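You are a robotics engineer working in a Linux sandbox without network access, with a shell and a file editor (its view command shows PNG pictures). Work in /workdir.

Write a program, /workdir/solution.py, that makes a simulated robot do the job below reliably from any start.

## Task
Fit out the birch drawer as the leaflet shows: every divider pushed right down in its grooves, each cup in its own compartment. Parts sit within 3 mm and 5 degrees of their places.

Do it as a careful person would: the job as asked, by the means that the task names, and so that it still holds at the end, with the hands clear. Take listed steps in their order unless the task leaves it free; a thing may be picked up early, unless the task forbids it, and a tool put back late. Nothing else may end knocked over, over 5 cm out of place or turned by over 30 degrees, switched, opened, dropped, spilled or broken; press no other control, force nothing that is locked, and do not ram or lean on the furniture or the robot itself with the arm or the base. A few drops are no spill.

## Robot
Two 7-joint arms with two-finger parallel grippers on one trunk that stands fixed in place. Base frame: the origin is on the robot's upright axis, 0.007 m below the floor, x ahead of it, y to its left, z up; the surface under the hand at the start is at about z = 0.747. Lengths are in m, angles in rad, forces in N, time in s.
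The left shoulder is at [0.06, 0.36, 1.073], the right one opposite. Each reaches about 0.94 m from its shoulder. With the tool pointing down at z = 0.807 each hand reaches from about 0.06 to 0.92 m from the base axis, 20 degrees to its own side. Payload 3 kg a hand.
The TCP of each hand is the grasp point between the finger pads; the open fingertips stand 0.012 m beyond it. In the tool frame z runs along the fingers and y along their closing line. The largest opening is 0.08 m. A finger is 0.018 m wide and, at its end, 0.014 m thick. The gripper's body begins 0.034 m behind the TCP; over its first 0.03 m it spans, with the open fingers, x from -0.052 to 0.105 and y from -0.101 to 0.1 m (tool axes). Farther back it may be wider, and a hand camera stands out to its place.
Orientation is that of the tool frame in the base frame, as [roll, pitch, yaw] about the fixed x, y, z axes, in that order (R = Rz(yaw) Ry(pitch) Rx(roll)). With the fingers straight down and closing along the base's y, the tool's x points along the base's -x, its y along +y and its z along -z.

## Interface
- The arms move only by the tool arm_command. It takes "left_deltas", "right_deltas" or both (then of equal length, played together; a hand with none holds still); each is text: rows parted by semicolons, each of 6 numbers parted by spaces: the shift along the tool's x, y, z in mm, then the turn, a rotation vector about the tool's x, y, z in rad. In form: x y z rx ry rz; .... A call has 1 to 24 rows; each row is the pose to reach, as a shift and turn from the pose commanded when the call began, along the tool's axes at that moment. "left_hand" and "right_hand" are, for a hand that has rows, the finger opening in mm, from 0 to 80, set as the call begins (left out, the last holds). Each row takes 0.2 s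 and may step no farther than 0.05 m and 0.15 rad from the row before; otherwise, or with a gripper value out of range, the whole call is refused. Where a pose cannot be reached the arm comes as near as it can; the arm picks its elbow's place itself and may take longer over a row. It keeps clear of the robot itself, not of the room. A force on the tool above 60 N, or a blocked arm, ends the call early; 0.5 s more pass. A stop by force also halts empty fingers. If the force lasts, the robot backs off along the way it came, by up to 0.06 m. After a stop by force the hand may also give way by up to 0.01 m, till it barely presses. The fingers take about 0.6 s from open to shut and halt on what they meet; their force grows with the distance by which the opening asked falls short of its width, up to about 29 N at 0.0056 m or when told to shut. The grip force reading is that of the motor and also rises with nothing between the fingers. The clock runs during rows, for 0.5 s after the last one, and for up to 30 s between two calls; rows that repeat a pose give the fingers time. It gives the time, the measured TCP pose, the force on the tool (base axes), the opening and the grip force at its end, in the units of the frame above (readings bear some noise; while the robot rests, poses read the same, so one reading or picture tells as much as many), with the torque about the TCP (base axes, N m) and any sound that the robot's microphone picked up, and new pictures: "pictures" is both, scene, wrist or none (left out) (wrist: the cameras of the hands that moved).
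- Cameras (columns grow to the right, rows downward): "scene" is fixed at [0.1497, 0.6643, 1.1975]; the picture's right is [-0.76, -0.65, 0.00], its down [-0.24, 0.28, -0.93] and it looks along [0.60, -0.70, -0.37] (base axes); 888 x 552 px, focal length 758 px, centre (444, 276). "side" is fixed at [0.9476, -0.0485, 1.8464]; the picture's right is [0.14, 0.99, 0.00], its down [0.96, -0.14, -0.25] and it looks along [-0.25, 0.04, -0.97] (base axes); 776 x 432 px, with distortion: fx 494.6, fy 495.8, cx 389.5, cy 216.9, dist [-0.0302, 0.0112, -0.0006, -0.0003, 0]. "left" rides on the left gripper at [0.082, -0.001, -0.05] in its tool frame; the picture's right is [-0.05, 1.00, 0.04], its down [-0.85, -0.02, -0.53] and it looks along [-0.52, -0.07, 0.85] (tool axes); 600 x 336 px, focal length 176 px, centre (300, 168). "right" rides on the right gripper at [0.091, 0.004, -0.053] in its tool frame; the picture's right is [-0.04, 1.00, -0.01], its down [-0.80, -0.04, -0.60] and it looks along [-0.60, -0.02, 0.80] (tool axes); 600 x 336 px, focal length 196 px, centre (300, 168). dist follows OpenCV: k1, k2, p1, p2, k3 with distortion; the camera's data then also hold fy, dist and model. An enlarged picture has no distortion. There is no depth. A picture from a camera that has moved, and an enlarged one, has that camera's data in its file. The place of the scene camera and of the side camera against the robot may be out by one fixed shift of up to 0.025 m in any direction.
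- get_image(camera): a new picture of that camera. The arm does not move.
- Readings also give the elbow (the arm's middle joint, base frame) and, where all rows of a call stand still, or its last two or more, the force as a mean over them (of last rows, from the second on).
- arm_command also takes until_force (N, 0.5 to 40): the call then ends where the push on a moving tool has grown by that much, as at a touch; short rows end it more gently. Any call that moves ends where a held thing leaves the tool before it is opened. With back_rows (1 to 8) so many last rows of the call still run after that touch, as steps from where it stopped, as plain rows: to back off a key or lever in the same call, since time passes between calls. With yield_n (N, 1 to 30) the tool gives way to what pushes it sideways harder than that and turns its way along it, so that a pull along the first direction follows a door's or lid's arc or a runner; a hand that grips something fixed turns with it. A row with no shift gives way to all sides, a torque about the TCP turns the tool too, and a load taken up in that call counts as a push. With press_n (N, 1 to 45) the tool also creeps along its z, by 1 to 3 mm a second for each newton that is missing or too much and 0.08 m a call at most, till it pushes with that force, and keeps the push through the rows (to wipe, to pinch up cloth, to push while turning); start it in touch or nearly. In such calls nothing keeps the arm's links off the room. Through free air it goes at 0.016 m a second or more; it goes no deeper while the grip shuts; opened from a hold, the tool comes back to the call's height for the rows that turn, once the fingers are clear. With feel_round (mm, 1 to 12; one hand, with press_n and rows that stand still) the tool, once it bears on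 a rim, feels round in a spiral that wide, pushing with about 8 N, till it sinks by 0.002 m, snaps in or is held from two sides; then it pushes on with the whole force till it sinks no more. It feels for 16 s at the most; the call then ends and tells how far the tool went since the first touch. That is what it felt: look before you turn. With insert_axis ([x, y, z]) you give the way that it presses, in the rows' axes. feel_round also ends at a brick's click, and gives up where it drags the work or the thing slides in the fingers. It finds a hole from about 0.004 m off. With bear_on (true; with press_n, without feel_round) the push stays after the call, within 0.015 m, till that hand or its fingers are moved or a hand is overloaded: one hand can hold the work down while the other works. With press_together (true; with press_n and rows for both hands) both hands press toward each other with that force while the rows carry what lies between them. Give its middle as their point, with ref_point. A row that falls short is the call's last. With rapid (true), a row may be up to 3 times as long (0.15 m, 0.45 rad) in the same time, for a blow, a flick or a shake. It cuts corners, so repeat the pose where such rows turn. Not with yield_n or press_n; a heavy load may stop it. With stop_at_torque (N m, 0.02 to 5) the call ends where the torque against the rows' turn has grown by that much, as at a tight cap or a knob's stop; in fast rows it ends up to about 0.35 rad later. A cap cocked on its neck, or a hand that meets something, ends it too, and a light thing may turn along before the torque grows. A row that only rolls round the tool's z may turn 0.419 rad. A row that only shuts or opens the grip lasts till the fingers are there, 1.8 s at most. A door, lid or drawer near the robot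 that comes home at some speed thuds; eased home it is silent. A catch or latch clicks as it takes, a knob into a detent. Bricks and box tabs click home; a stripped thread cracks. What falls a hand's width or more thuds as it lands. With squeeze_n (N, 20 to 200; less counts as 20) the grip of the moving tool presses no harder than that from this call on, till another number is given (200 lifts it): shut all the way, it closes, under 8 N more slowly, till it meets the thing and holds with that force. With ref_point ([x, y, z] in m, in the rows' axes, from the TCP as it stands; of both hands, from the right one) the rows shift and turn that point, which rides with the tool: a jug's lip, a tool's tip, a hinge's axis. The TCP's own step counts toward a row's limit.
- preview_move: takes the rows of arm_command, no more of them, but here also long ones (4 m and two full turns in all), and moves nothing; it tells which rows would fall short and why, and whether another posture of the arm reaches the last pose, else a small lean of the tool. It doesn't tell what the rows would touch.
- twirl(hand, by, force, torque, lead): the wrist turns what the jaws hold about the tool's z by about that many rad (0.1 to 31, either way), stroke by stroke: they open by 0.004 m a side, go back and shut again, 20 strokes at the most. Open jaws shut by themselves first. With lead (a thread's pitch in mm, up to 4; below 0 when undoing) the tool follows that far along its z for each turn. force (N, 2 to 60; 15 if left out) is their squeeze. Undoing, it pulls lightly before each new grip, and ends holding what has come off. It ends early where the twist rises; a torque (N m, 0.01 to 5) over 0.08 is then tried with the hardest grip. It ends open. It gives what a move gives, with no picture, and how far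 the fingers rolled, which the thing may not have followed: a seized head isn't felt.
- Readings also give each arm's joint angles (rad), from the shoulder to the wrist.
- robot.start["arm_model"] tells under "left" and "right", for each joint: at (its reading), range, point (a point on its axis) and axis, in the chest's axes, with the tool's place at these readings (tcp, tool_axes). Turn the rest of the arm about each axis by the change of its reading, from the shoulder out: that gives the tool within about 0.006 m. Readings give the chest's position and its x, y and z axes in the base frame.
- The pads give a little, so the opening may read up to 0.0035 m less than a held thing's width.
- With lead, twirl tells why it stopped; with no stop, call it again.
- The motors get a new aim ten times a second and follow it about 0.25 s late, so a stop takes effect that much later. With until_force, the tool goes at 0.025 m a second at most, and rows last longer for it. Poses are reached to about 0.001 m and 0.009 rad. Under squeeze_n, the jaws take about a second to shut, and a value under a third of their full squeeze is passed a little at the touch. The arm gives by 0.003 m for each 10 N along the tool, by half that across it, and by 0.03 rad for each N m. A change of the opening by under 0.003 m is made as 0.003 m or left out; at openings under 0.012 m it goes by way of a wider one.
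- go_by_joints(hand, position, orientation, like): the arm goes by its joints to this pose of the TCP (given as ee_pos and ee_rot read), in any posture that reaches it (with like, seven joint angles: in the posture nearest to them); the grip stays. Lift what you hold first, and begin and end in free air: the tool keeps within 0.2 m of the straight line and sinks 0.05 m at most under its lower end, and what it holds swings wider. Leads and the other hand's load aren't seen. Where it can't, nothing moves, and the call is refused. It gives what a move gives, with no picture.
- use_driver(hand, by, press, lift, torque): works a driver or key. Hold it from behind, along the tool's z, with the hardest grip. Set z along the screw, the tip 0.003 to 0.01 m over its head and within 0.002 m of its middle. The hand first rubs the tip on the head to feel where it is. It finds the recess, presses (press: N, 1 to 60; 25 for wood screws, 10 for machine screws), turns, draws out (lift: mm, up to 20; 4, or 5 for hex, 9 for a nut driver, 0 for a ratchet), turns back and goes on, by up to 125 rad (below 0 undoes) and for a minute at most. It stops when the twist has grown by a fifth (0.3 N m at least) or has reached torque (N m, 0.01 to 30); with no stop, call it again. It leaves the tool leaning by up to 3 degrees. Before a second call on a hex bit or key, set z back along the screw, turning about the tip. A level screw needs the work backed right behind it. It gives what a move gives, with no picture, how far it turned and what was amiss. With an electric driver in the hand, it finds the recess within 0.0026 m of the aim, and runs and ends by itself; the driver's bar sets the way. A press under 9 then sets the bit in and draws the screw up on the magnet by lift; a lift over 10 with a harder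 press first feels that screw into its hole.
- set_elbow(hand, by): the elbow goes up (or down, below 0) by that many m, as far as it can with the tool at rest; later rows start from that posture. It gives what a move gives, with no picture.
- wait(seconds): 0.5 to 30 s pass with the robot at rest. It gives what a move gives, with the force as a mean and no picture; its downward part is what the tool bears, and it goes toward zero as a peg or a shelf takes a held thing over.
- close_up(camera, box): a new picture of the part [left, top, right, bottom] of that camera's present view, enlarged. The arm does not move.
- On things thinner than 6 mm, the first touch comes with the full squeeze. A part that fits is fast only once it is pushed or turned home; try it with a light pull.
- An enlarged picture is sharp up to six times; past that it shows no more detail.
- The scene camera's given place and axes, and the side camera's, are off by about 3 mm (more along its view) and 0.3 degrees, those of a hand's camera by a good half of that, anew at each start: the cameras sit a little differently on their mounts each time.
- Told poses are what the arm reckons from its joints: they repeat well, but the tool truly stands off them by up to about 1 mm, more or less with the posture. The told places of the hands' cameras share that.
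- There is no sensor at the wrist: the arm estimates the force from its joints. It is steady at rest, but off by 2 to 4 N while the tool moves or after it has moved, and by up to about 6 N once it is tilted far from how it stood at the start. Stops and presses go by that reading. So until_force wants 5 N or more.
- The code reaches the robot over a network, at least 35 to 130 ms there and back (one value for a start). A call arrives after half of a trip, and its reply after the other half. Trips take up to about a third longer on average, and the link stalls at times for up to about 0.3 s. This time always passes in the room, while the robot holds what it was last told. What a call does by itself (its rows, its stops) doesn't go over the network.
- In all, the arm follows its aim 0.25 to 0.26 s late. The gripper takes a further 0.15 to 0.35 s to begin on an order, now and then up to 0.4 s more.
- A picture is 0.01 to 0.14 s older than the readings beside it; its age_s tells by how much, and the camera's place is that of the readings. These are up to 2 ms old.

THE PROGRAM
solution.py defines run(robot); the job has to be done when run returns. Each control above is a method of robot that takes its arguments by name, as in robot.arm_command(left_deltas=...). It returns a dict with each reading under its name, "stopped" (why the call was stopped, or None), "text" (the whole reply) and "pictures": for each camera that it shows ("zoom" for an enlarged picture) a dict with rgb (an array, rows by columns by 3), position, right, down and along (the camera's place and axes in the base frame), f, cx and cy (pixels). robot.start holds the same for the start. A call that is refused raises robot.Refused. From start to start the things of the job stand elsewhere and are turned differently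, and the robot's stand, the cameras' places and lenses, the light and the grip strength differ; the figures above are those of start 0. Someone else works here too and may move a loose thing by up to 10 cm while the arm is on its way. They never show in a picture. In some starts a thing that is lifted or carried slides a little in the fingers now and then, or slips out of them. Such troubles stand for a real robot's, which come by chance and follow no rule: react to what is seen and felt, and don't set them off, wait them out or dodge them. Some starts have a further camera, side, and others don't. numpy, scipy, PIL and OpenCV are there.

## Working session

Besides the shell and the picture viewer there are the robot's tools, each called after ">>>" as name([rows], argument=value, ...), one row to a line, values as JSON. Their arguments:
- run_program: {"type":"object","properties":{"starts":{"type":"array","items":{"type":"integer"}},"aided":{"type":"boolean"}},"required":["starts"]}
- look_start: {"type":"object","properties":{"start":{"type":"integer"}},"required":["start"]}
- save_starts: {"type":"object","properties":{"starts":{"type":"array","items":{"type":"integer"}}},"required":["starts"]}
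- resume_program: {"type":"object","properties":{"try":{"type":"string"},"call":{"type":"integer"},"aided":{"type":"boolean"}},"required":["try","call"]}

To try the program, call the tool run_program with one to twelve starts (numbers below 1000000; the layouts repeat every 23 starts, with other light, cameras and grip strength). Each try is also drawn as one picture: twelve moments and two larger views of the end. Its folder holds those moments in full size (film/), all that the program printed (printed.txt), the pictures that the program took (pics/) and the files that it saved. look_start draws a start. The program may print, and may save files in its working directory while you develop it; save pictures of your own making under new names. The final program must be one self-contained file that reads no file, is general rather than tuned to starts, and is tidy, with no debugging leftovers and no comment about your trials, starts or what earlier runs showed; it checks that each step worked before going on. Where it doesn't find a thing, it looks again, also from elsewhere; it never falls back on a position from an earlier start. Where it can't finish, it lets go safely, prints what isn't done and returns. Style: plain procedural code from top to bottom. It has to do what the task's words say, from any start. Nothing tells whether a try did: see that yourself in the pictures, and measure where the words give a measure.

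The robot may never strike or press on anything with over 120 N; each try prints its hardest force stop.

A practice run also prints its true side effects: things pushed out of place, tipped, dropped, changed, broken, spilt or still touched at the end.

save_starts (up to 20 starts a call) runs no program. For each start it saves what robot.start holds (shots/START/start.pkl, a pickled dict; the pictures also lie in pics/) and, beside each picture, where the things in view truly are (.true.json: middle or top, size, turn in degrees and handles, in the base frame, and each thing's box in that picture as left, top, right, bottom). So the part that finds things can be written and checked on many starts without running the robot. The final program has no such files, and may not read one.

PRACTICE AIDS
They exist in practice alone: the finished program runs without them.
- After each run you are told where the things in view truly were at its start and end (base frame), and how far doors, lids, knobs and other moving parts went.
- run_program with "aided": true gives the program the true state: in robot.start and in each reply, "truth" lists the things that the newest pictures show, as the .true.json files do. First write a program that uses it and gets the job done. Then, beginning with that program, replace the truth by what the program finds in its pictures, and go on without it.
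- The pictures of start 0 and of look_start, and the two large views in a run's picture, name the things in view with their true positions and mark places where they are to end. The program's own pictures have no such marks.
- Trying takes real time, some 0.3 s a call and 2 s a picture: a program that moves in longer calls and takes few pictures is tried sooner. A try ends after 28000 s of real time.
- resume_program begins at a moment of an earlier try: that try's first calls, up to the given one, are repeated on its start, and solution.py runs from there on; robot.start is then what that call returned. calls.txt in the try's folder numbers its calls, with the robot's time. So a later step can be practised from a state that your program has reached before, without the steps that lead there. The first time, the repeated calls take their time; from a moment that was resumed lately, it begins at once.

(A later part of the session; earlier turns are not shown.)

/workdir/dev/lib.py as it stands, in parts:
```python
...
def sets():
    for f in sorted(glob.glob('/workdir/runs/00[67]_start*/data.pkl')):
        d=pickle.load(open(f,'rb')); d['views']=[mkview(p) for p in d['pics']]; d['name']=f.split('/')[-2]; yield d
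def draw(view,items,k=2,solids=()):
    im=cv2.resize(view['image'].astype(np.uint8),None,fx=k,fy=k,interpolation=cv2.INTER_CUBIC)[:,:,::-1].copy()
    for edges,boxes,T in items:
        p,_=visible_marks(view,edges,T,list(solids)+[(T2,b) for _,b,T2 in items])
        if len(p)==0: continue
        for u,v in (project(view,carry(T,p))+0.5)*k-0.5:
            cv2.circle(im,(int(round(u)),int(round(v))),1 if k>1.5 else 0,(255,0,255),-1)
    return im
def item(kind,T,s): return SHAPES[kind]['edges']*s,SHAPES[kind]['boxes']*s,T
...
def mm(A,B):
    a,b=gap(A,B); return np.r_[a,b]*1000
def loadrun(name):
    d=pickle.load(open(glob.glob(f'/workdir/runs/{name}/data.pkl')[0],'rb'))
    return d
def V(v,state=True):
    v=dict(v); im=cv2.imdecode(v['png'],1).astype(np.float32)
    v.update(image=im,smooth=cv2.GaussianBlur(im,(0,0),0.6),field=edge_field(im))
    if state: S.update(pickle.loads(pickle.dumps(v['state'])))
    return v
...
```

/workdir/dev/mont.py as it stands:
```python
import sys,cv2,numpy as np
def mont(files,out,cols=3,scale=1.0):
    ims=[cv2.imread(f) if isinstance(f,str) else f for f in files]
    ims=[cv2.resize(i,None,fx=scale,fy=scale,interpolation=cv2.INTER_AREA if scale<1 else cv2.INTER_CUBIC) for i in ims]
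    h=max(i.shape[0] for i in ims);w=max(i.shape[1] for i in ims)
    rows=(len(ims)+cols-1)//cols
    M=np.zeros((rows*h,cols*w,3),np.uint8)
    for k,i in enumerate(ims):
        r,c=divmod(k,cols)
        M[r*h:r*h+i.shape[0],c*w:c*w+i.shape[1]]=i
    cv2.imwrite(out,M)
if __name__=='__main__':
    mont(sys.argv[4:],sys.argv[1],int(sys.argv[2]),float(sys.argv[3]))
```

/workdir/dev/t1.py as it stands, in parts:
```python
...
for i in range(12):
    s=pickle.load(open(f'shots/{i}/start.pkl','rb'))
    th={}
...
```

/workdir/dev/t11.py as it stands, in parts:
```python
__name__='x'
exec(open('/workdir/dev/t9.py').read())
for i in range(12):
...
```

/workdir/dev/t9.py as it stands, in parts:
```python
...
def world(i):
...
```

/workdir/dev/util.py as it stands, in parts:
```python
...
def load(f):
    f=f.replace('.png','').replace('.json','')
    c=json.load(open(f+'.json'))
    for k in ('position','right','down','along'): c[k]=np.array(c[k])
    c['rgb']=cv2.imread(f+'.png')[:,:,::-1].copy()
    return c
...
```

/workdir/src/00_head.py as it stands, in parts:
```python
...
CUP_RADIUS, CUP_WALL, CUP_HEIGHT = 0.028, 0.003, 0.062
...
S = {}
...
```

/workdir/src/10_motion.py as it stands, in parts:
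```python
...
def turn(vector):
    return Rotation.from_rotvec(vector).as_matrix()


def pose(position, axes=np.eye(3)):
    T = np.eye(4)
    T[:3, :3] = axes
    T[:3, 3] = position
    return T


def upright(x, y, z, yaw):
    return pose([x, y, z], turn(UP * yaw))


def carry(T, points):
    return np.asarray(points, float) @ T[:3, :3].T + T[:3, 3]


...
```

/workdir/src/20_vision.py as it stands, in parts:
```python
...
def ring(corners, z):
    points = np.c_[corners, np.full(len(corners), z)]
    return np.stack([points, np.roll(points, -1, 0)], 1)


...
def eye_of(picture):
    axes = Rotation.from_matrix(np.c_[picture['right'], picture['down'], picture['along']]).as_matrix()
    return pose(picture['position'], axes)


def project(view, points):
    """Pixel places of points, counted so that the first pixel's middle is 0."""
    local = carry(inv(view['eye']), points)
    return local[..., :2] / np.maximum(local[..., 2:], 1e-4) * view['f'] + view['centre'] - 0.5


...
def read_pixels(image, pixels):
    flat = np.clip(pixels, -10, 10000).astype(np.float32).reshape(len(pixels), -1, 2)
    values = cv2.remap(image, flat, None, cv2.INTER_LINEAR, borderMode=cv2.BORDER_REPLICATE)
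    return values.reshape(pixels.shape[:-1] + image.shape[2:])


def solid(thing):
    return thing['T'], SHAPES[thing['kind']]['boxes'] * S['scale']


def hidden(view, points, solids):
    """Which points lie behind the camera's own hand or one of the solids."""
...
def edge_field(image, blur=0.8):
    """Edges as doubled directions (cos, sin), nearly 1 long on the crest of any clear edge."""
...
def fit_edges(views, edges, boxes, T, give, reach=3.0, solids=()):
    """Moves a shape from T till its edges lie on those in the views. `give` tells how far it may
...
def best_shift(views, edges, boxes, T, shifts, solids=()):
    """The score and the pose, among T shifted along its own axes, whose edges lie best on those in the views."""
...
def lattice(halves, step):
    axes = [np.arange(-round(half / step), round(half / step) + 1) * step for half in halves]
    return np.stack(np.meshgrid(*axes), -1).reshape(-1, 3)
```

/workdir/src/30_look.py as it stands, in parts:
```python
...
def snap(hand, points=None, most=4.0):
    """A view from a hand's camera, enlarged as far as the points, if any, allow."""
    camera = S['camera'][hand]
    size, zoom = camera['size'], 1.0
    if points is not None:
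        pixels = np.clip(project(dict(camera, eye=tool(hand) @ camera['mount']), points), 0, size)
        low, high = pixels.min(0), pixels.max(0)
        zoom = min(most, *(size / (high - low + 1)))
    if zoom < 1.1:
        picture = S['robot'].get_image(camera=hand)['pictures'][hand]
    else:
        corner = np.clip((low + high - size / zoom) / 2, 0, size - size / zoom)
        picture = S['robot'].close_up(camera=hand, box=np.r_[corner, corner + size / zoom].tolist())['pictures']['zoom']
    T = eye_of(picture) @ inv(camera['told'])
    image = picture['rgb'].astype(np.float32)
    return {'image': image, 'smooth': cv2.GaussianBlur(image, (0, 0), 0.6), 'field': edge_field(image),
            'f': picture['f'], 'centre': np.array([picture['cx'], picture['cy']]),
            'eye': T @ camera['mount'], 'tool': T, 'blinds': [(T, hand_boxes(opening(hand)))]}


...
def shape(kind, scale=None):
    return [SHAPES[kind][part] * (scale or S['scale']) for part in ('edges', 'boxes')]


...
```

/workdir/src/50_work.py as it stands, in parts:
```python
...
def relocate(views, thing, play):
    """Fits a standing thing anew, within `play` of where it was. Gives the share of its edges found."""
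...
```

View /workdir/dev/b4.png

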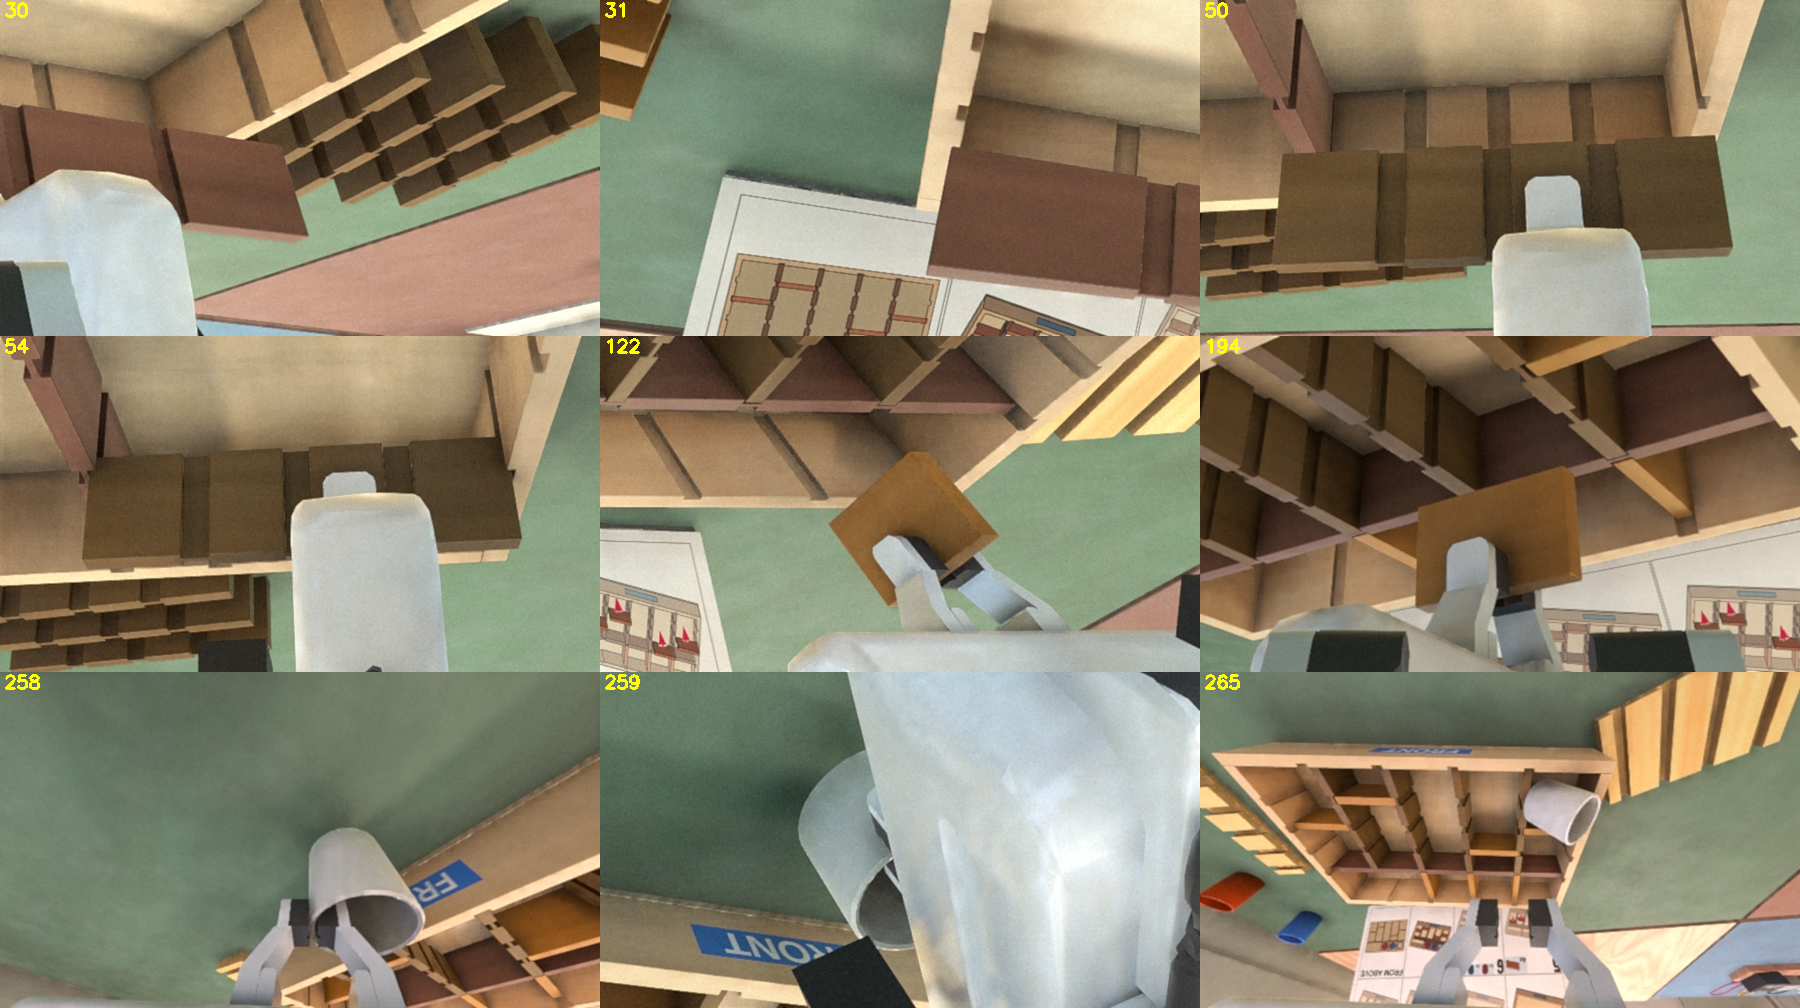

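```bash
cd /workdir && cat > dev/t12.py <<'E'
exec(open('/workdir/dev/lib.py').read())
d=loadrun('011_start0'); ims=[]
for v in d['views']:
    if v['by']=='take' and v['call']>238:
        v=V(v); s=S['scale']
        t=min([t for t in S['things'] if t['kind']=='cup'],key=lambda t:norm(t['T'][:2,3]-v['tool'][:2,3]))
        relocate([v],t,0.006)
        a=np.linspace(0,2*np.pi,120); rs=np.arange(0.022,0.032,0.00025)
        for z in (CUP_HEIGHT,0):
            P=np.stack([np.outer(rs,np.cos(a)),np.outer(rs,np.sin(a)),np.full((len(rs),120),z)],-1)*s
            vis=~hidden(v,carry(t['T'],P[24]),[solid(t)])
            px=read_pixels(v['smooth'],project(v,carry(t['T'],P)))[:,vis]
            g=norm(px[2:]-px[:-2],axis=2).mean(1)
            print(z,[(round(rs[i+1]*1000,2),round(float(g[i]),1)) for i in range(1,len(g)-1) if g[i]>g[i-1] and g[i]>g[i+1] and g[i]>4])
        ims.append(draw(v,[item('cup',t['T'],s)],1))
mont(ims,'dev/b5.png',3,0.8)
E
python3 dev/t12.py | sed 's/np.float64//g'
```

```text
   relocate cup [ 0.8403  0.4209 -0.      0.      0.      0.    ] 0.56
0.062 [((22.5), 4.4), ((23.5), 5.1), ((25.0), 29.9), ((26.75), 64.3), ((28.0), 49.1)]
0 [((25.5), 4.2), ((26.25), 5.6), ((28.25), 40.5)]
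   relocate cup [-0.5628  0.9408  0.      0.     -0.     -0.    ] 0.43
0.062 [((23.0), 4.5), ((23.75), 4.5), ((25.0), 49.7), ((26.75), 23.9), ((30.0), 41.7)]
0 [((26.5), 23.5)]
   relocate cup [ 0.8111 -1.4879  0.     -0.     -0.      0.    ] 0.51
0.062 [((23.0), 4.3), ((25.0), 42.6), ((26.25), 27.3), ((28.25), 26.2), ((31.25), 4.3)]
0 [((24.25), 5.6), ((25.0), 5.9), ((27.0), 14.0)]
   relocate cup [ 2.0848  1.3881 -0.     -0.      0.     -0.    ] 0.41
0.062 [((24.75), 15.3), ((27.75), 31.4), ((31.0), 11.1)]
0 [((29.5), 9.7)]
   relocate cup [ 0.2777  0.875  -0.      0.      0.      0.    ] 0.55
0.062 [((25.0), 20.2), ((26.75), 35.6), ((28.0), 25.2), ((29.75), 14.4)]
0 [((26.0), 4.4), ((28.25), 9.5), ((30.5), 4.0)]
```

```bash
cd /workdir && cat > dev/t12.py <<'E'
exec(open('/workdir/dev/lib.py').read())
d=loadrun('011_start0'); ims=[]
a=np.linspace(0,2*np.pi,48,endpoint=False); C=np.c_[np.cos(a),np.sin(a)]
for v in d['views']:
    if v['by']=='take' and v['call']>238:
        v=V(v); s=S['scale']
        t=min([t for t in S['things'] if t['kind']=='cup'],key=lambda t:norm(t['T'][:2,3]-v['tool'][:2,3]))
        R=[]
        for ro in np.arange(0.0265,0.0305,0.00025):
            for w in np.arange(0.0015,0.0041,0.00025):
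                E=np.concatenate([ring(C*ro,CUP_HEIGHT),ring(C*(ro-w),CUP_HEIGHT)])*s
                sc,T=best_shift([v],E,np.zeros((0,2,3)),t['T'],lattice([.003,.003,0],.00025)); R.append((sc,ro,w,T,E))
        sc,ro,w,T,E=max(R,key=lambda r:r[0]); print('%.2f %.5f %.5f'%(sc,ro,w),mm(t['T'],T))
        ims.append(draw(v,[(np.concatenate([E,ring(C*ro,0)*s]),shape('cup')[1],T)],1))
mont(ims,'dev/b5.png',3,1)
E
python3 dev/t12.py
```

```text
0.76 0.02900 0.00325 [-0.25  0.5   0.    0.    0.    0.  ]
0.82 0.02925 0.00325 [-0.5  -0.25  0.   -0.    0.   -0.  ]
0.79 0.02900 0.00325 [ 0. -1.  0.  0.  0.  0.]
0.76 0.02950 0.00325 [ 1.75 -0.25 -0.    0.    0.    0.  ]
0.77 0.02900 0.00325 [-0.75  0.75  0.    0.    0.    0.  ]
```

View /workdir/dev/b5.png

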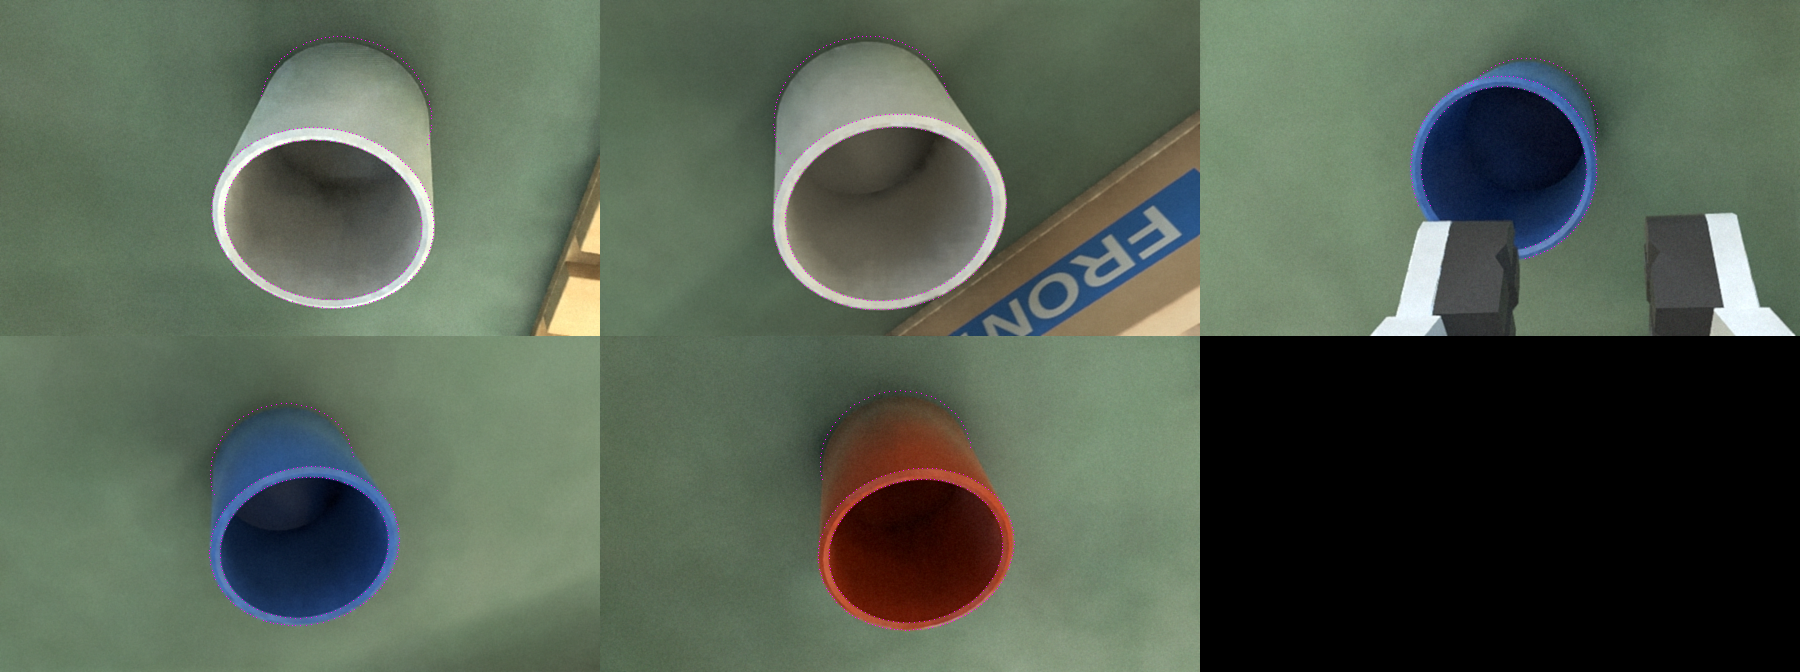

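```bash
cd /workdir && cat > dev/t13.py <<'E'
__name__='x'
exec(open('/workdir/dev/t9.py').read())
ims=[]
for i in range(12):
    world(i); p=pickle.load(open(f'shots/{i}/start.pkl','rb'))['pictures']['side']
    v=dict(eye=eye_of(p),f=p['f'],centre=np.array([p['cx'],p['cy']]))
    xs=np.arange(1.2,0.2,-0.003); ys=np.arange(0.75,-1.05,-0.003)
    G=np.dstack(np.broadcast_arrays(xs[:,None],ys[None],S['table']))
    im=read_pixels(p['rgb'].astype(np.float32),project(v,G)).astype(np.uint8)[:,:,::-1].copy()
    for y in np.arange(-1,0.71,0.1): u=int((0.75-y)/.003); cv2.line(im,(u,300),(u,333),(0,255,255) if abs(y)>.01 else (0,0,255),1)
    for y in (-0.6,-0.8): u=int((0.75-y)/.003); cv2.line(im,(u,0),(u,333),(0,255,255),1)
    for x in (0.3,1.0): u=int((1.2-x)/.003); cv2.line(im,(0,u),(600,u),(0,255,255),1)
    cv2.putText(im,str(i),(4,20),0,0.7,(0,255,255),2); ims.append(im)
mont(ims,'dev/b6.png',3,1)
E
python3 dev/t13.py
```

```text
(no output)
```

View /workdir/dev/b6.png

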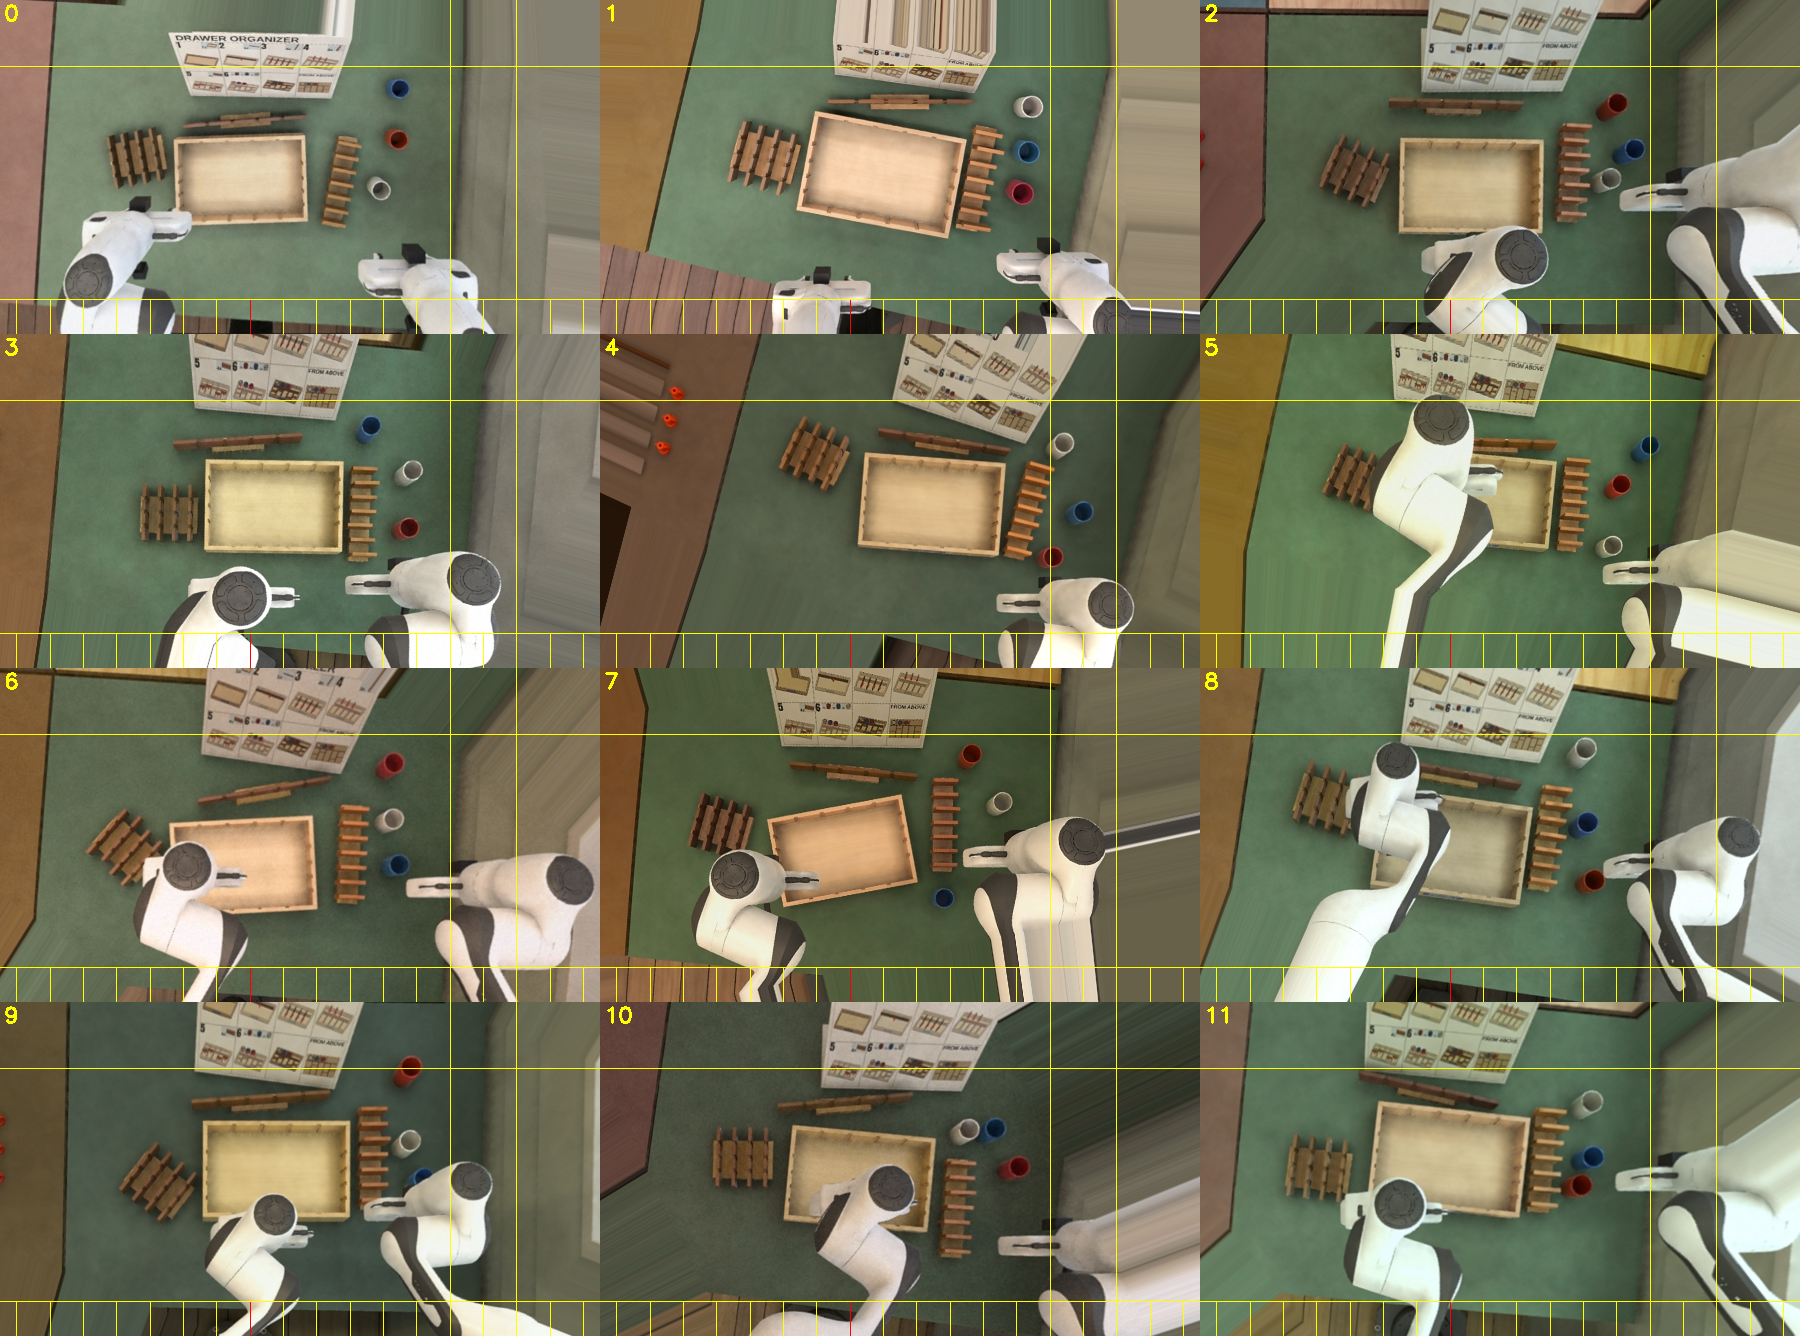

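```bash
cd /workdir && cat > dev/t14.py <<'E'
exec(open('/workdir/dev/lib.py').read())
ims=[]
for d in list(sets())[:3]:
    for v in d['views']:
        if v['tag']=='over': ims.append(v['image'].astype(np.uint8)[::-1,::-1,::-1])
mont(ims,'dev/b7.png',3)
mont(['shots/5/pics/000_scene.png','shots/11/pics/000_scene.png'],'dev/b8.png',2)
E
python3 dev/t14.py
```

```text
(no output)
```

View /workdir/dev/b7.png

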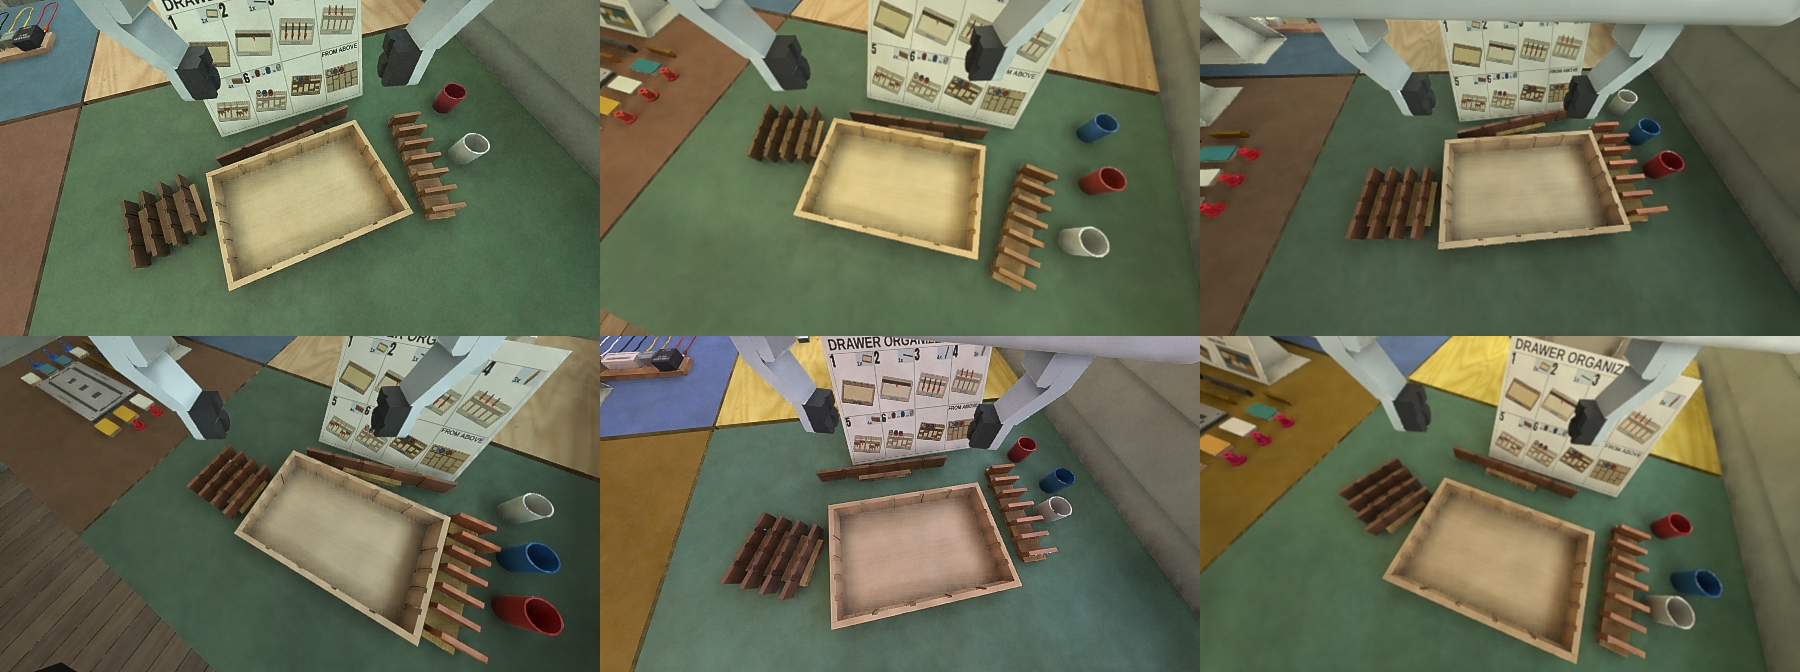

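View /workdir/dev/b8.png

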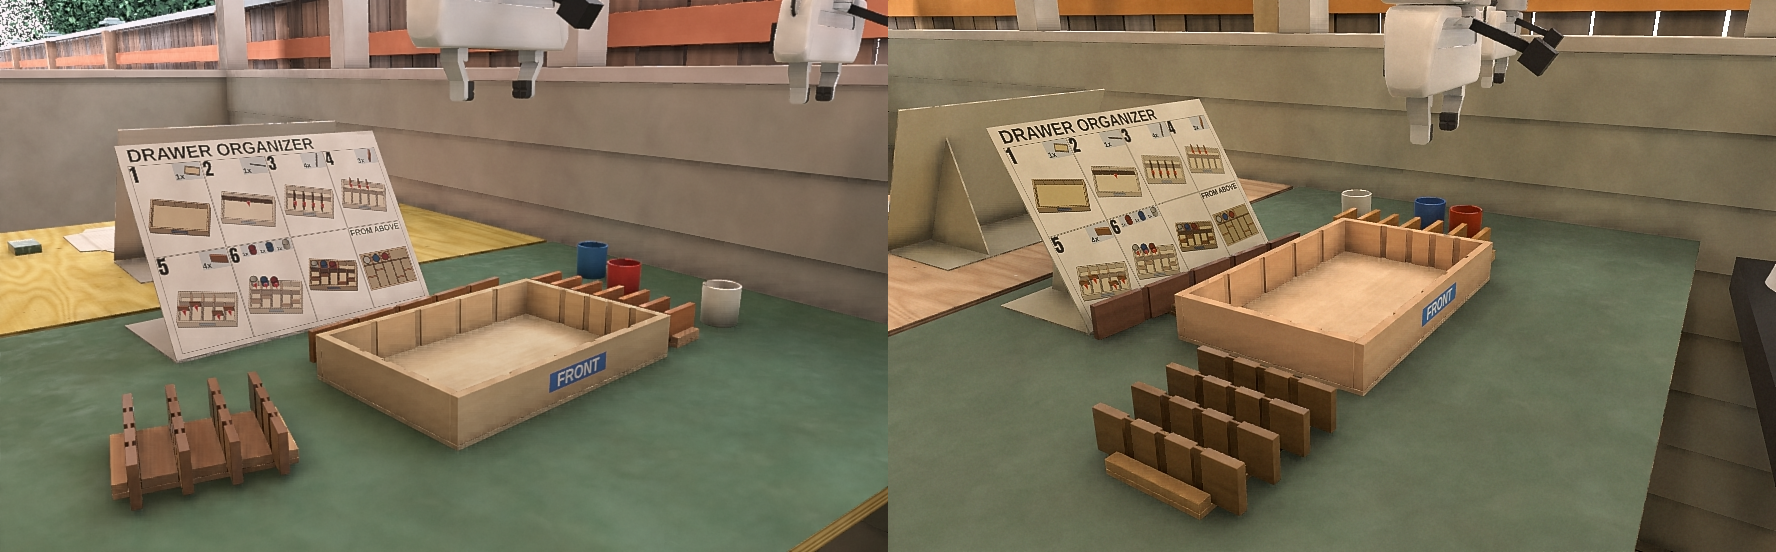

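```bash
cd /workdir && cat > dev/t15.py <<'E'
__name__='x'
exec(open('/workdir/dev/t9.py').read())
from scipy.optimize import least_squares
for i,px in ((5,[(176,360),(115,146),(373,131)]),(11,[(204,334),(99,128),(312,99)])):
    world(i); p=pickle.load(open(f'shots/{i}/start.pkl','rb'))['pictures']['scene']; im=p['rgb'].astype(np.float32)
    v=dict(eye=eye_of(p),f=p['f'],centre=np.array([p['cx'],p['cy']]),image=im,smooth=im,field=edge_field(im,1.5),blinds=[])
    D=S['drawer']['T']; T=best_shift([v],*shape('drawer'),D,lattice([.026]*3,.002))[1]; T,_,q=fit_edges([v],*shape('drawer'),T,[.01]*3+[.004,.004,.01,0])
    v['eye']=D@inv(T)@v['eye']
    def f(a):
        L=upright(a[0],a[1],S['table'],a[2])@pose([0,0,0],turn([0,a[3],0]))
        return (project(v,carry(L,[[0,0,0],[0,0,a[5]],[0,-a[4],a[5]]]))-px).ravel()
    print(q,S['scale'],least_squares(f,[1,.2,0,.5,.42,.3]).x)
E
python3 dev/t15.py
```

```text
0.9869109947643979 0.9356435643564356 [ 1.0229  0.1547 -0.1473  0.5495  0.4219  0.3075]
0.9598337950138505 1.0643564356435642 [ 0.9827  0.2623 -0.1035  0.5339  0.4184  0.3061]
```

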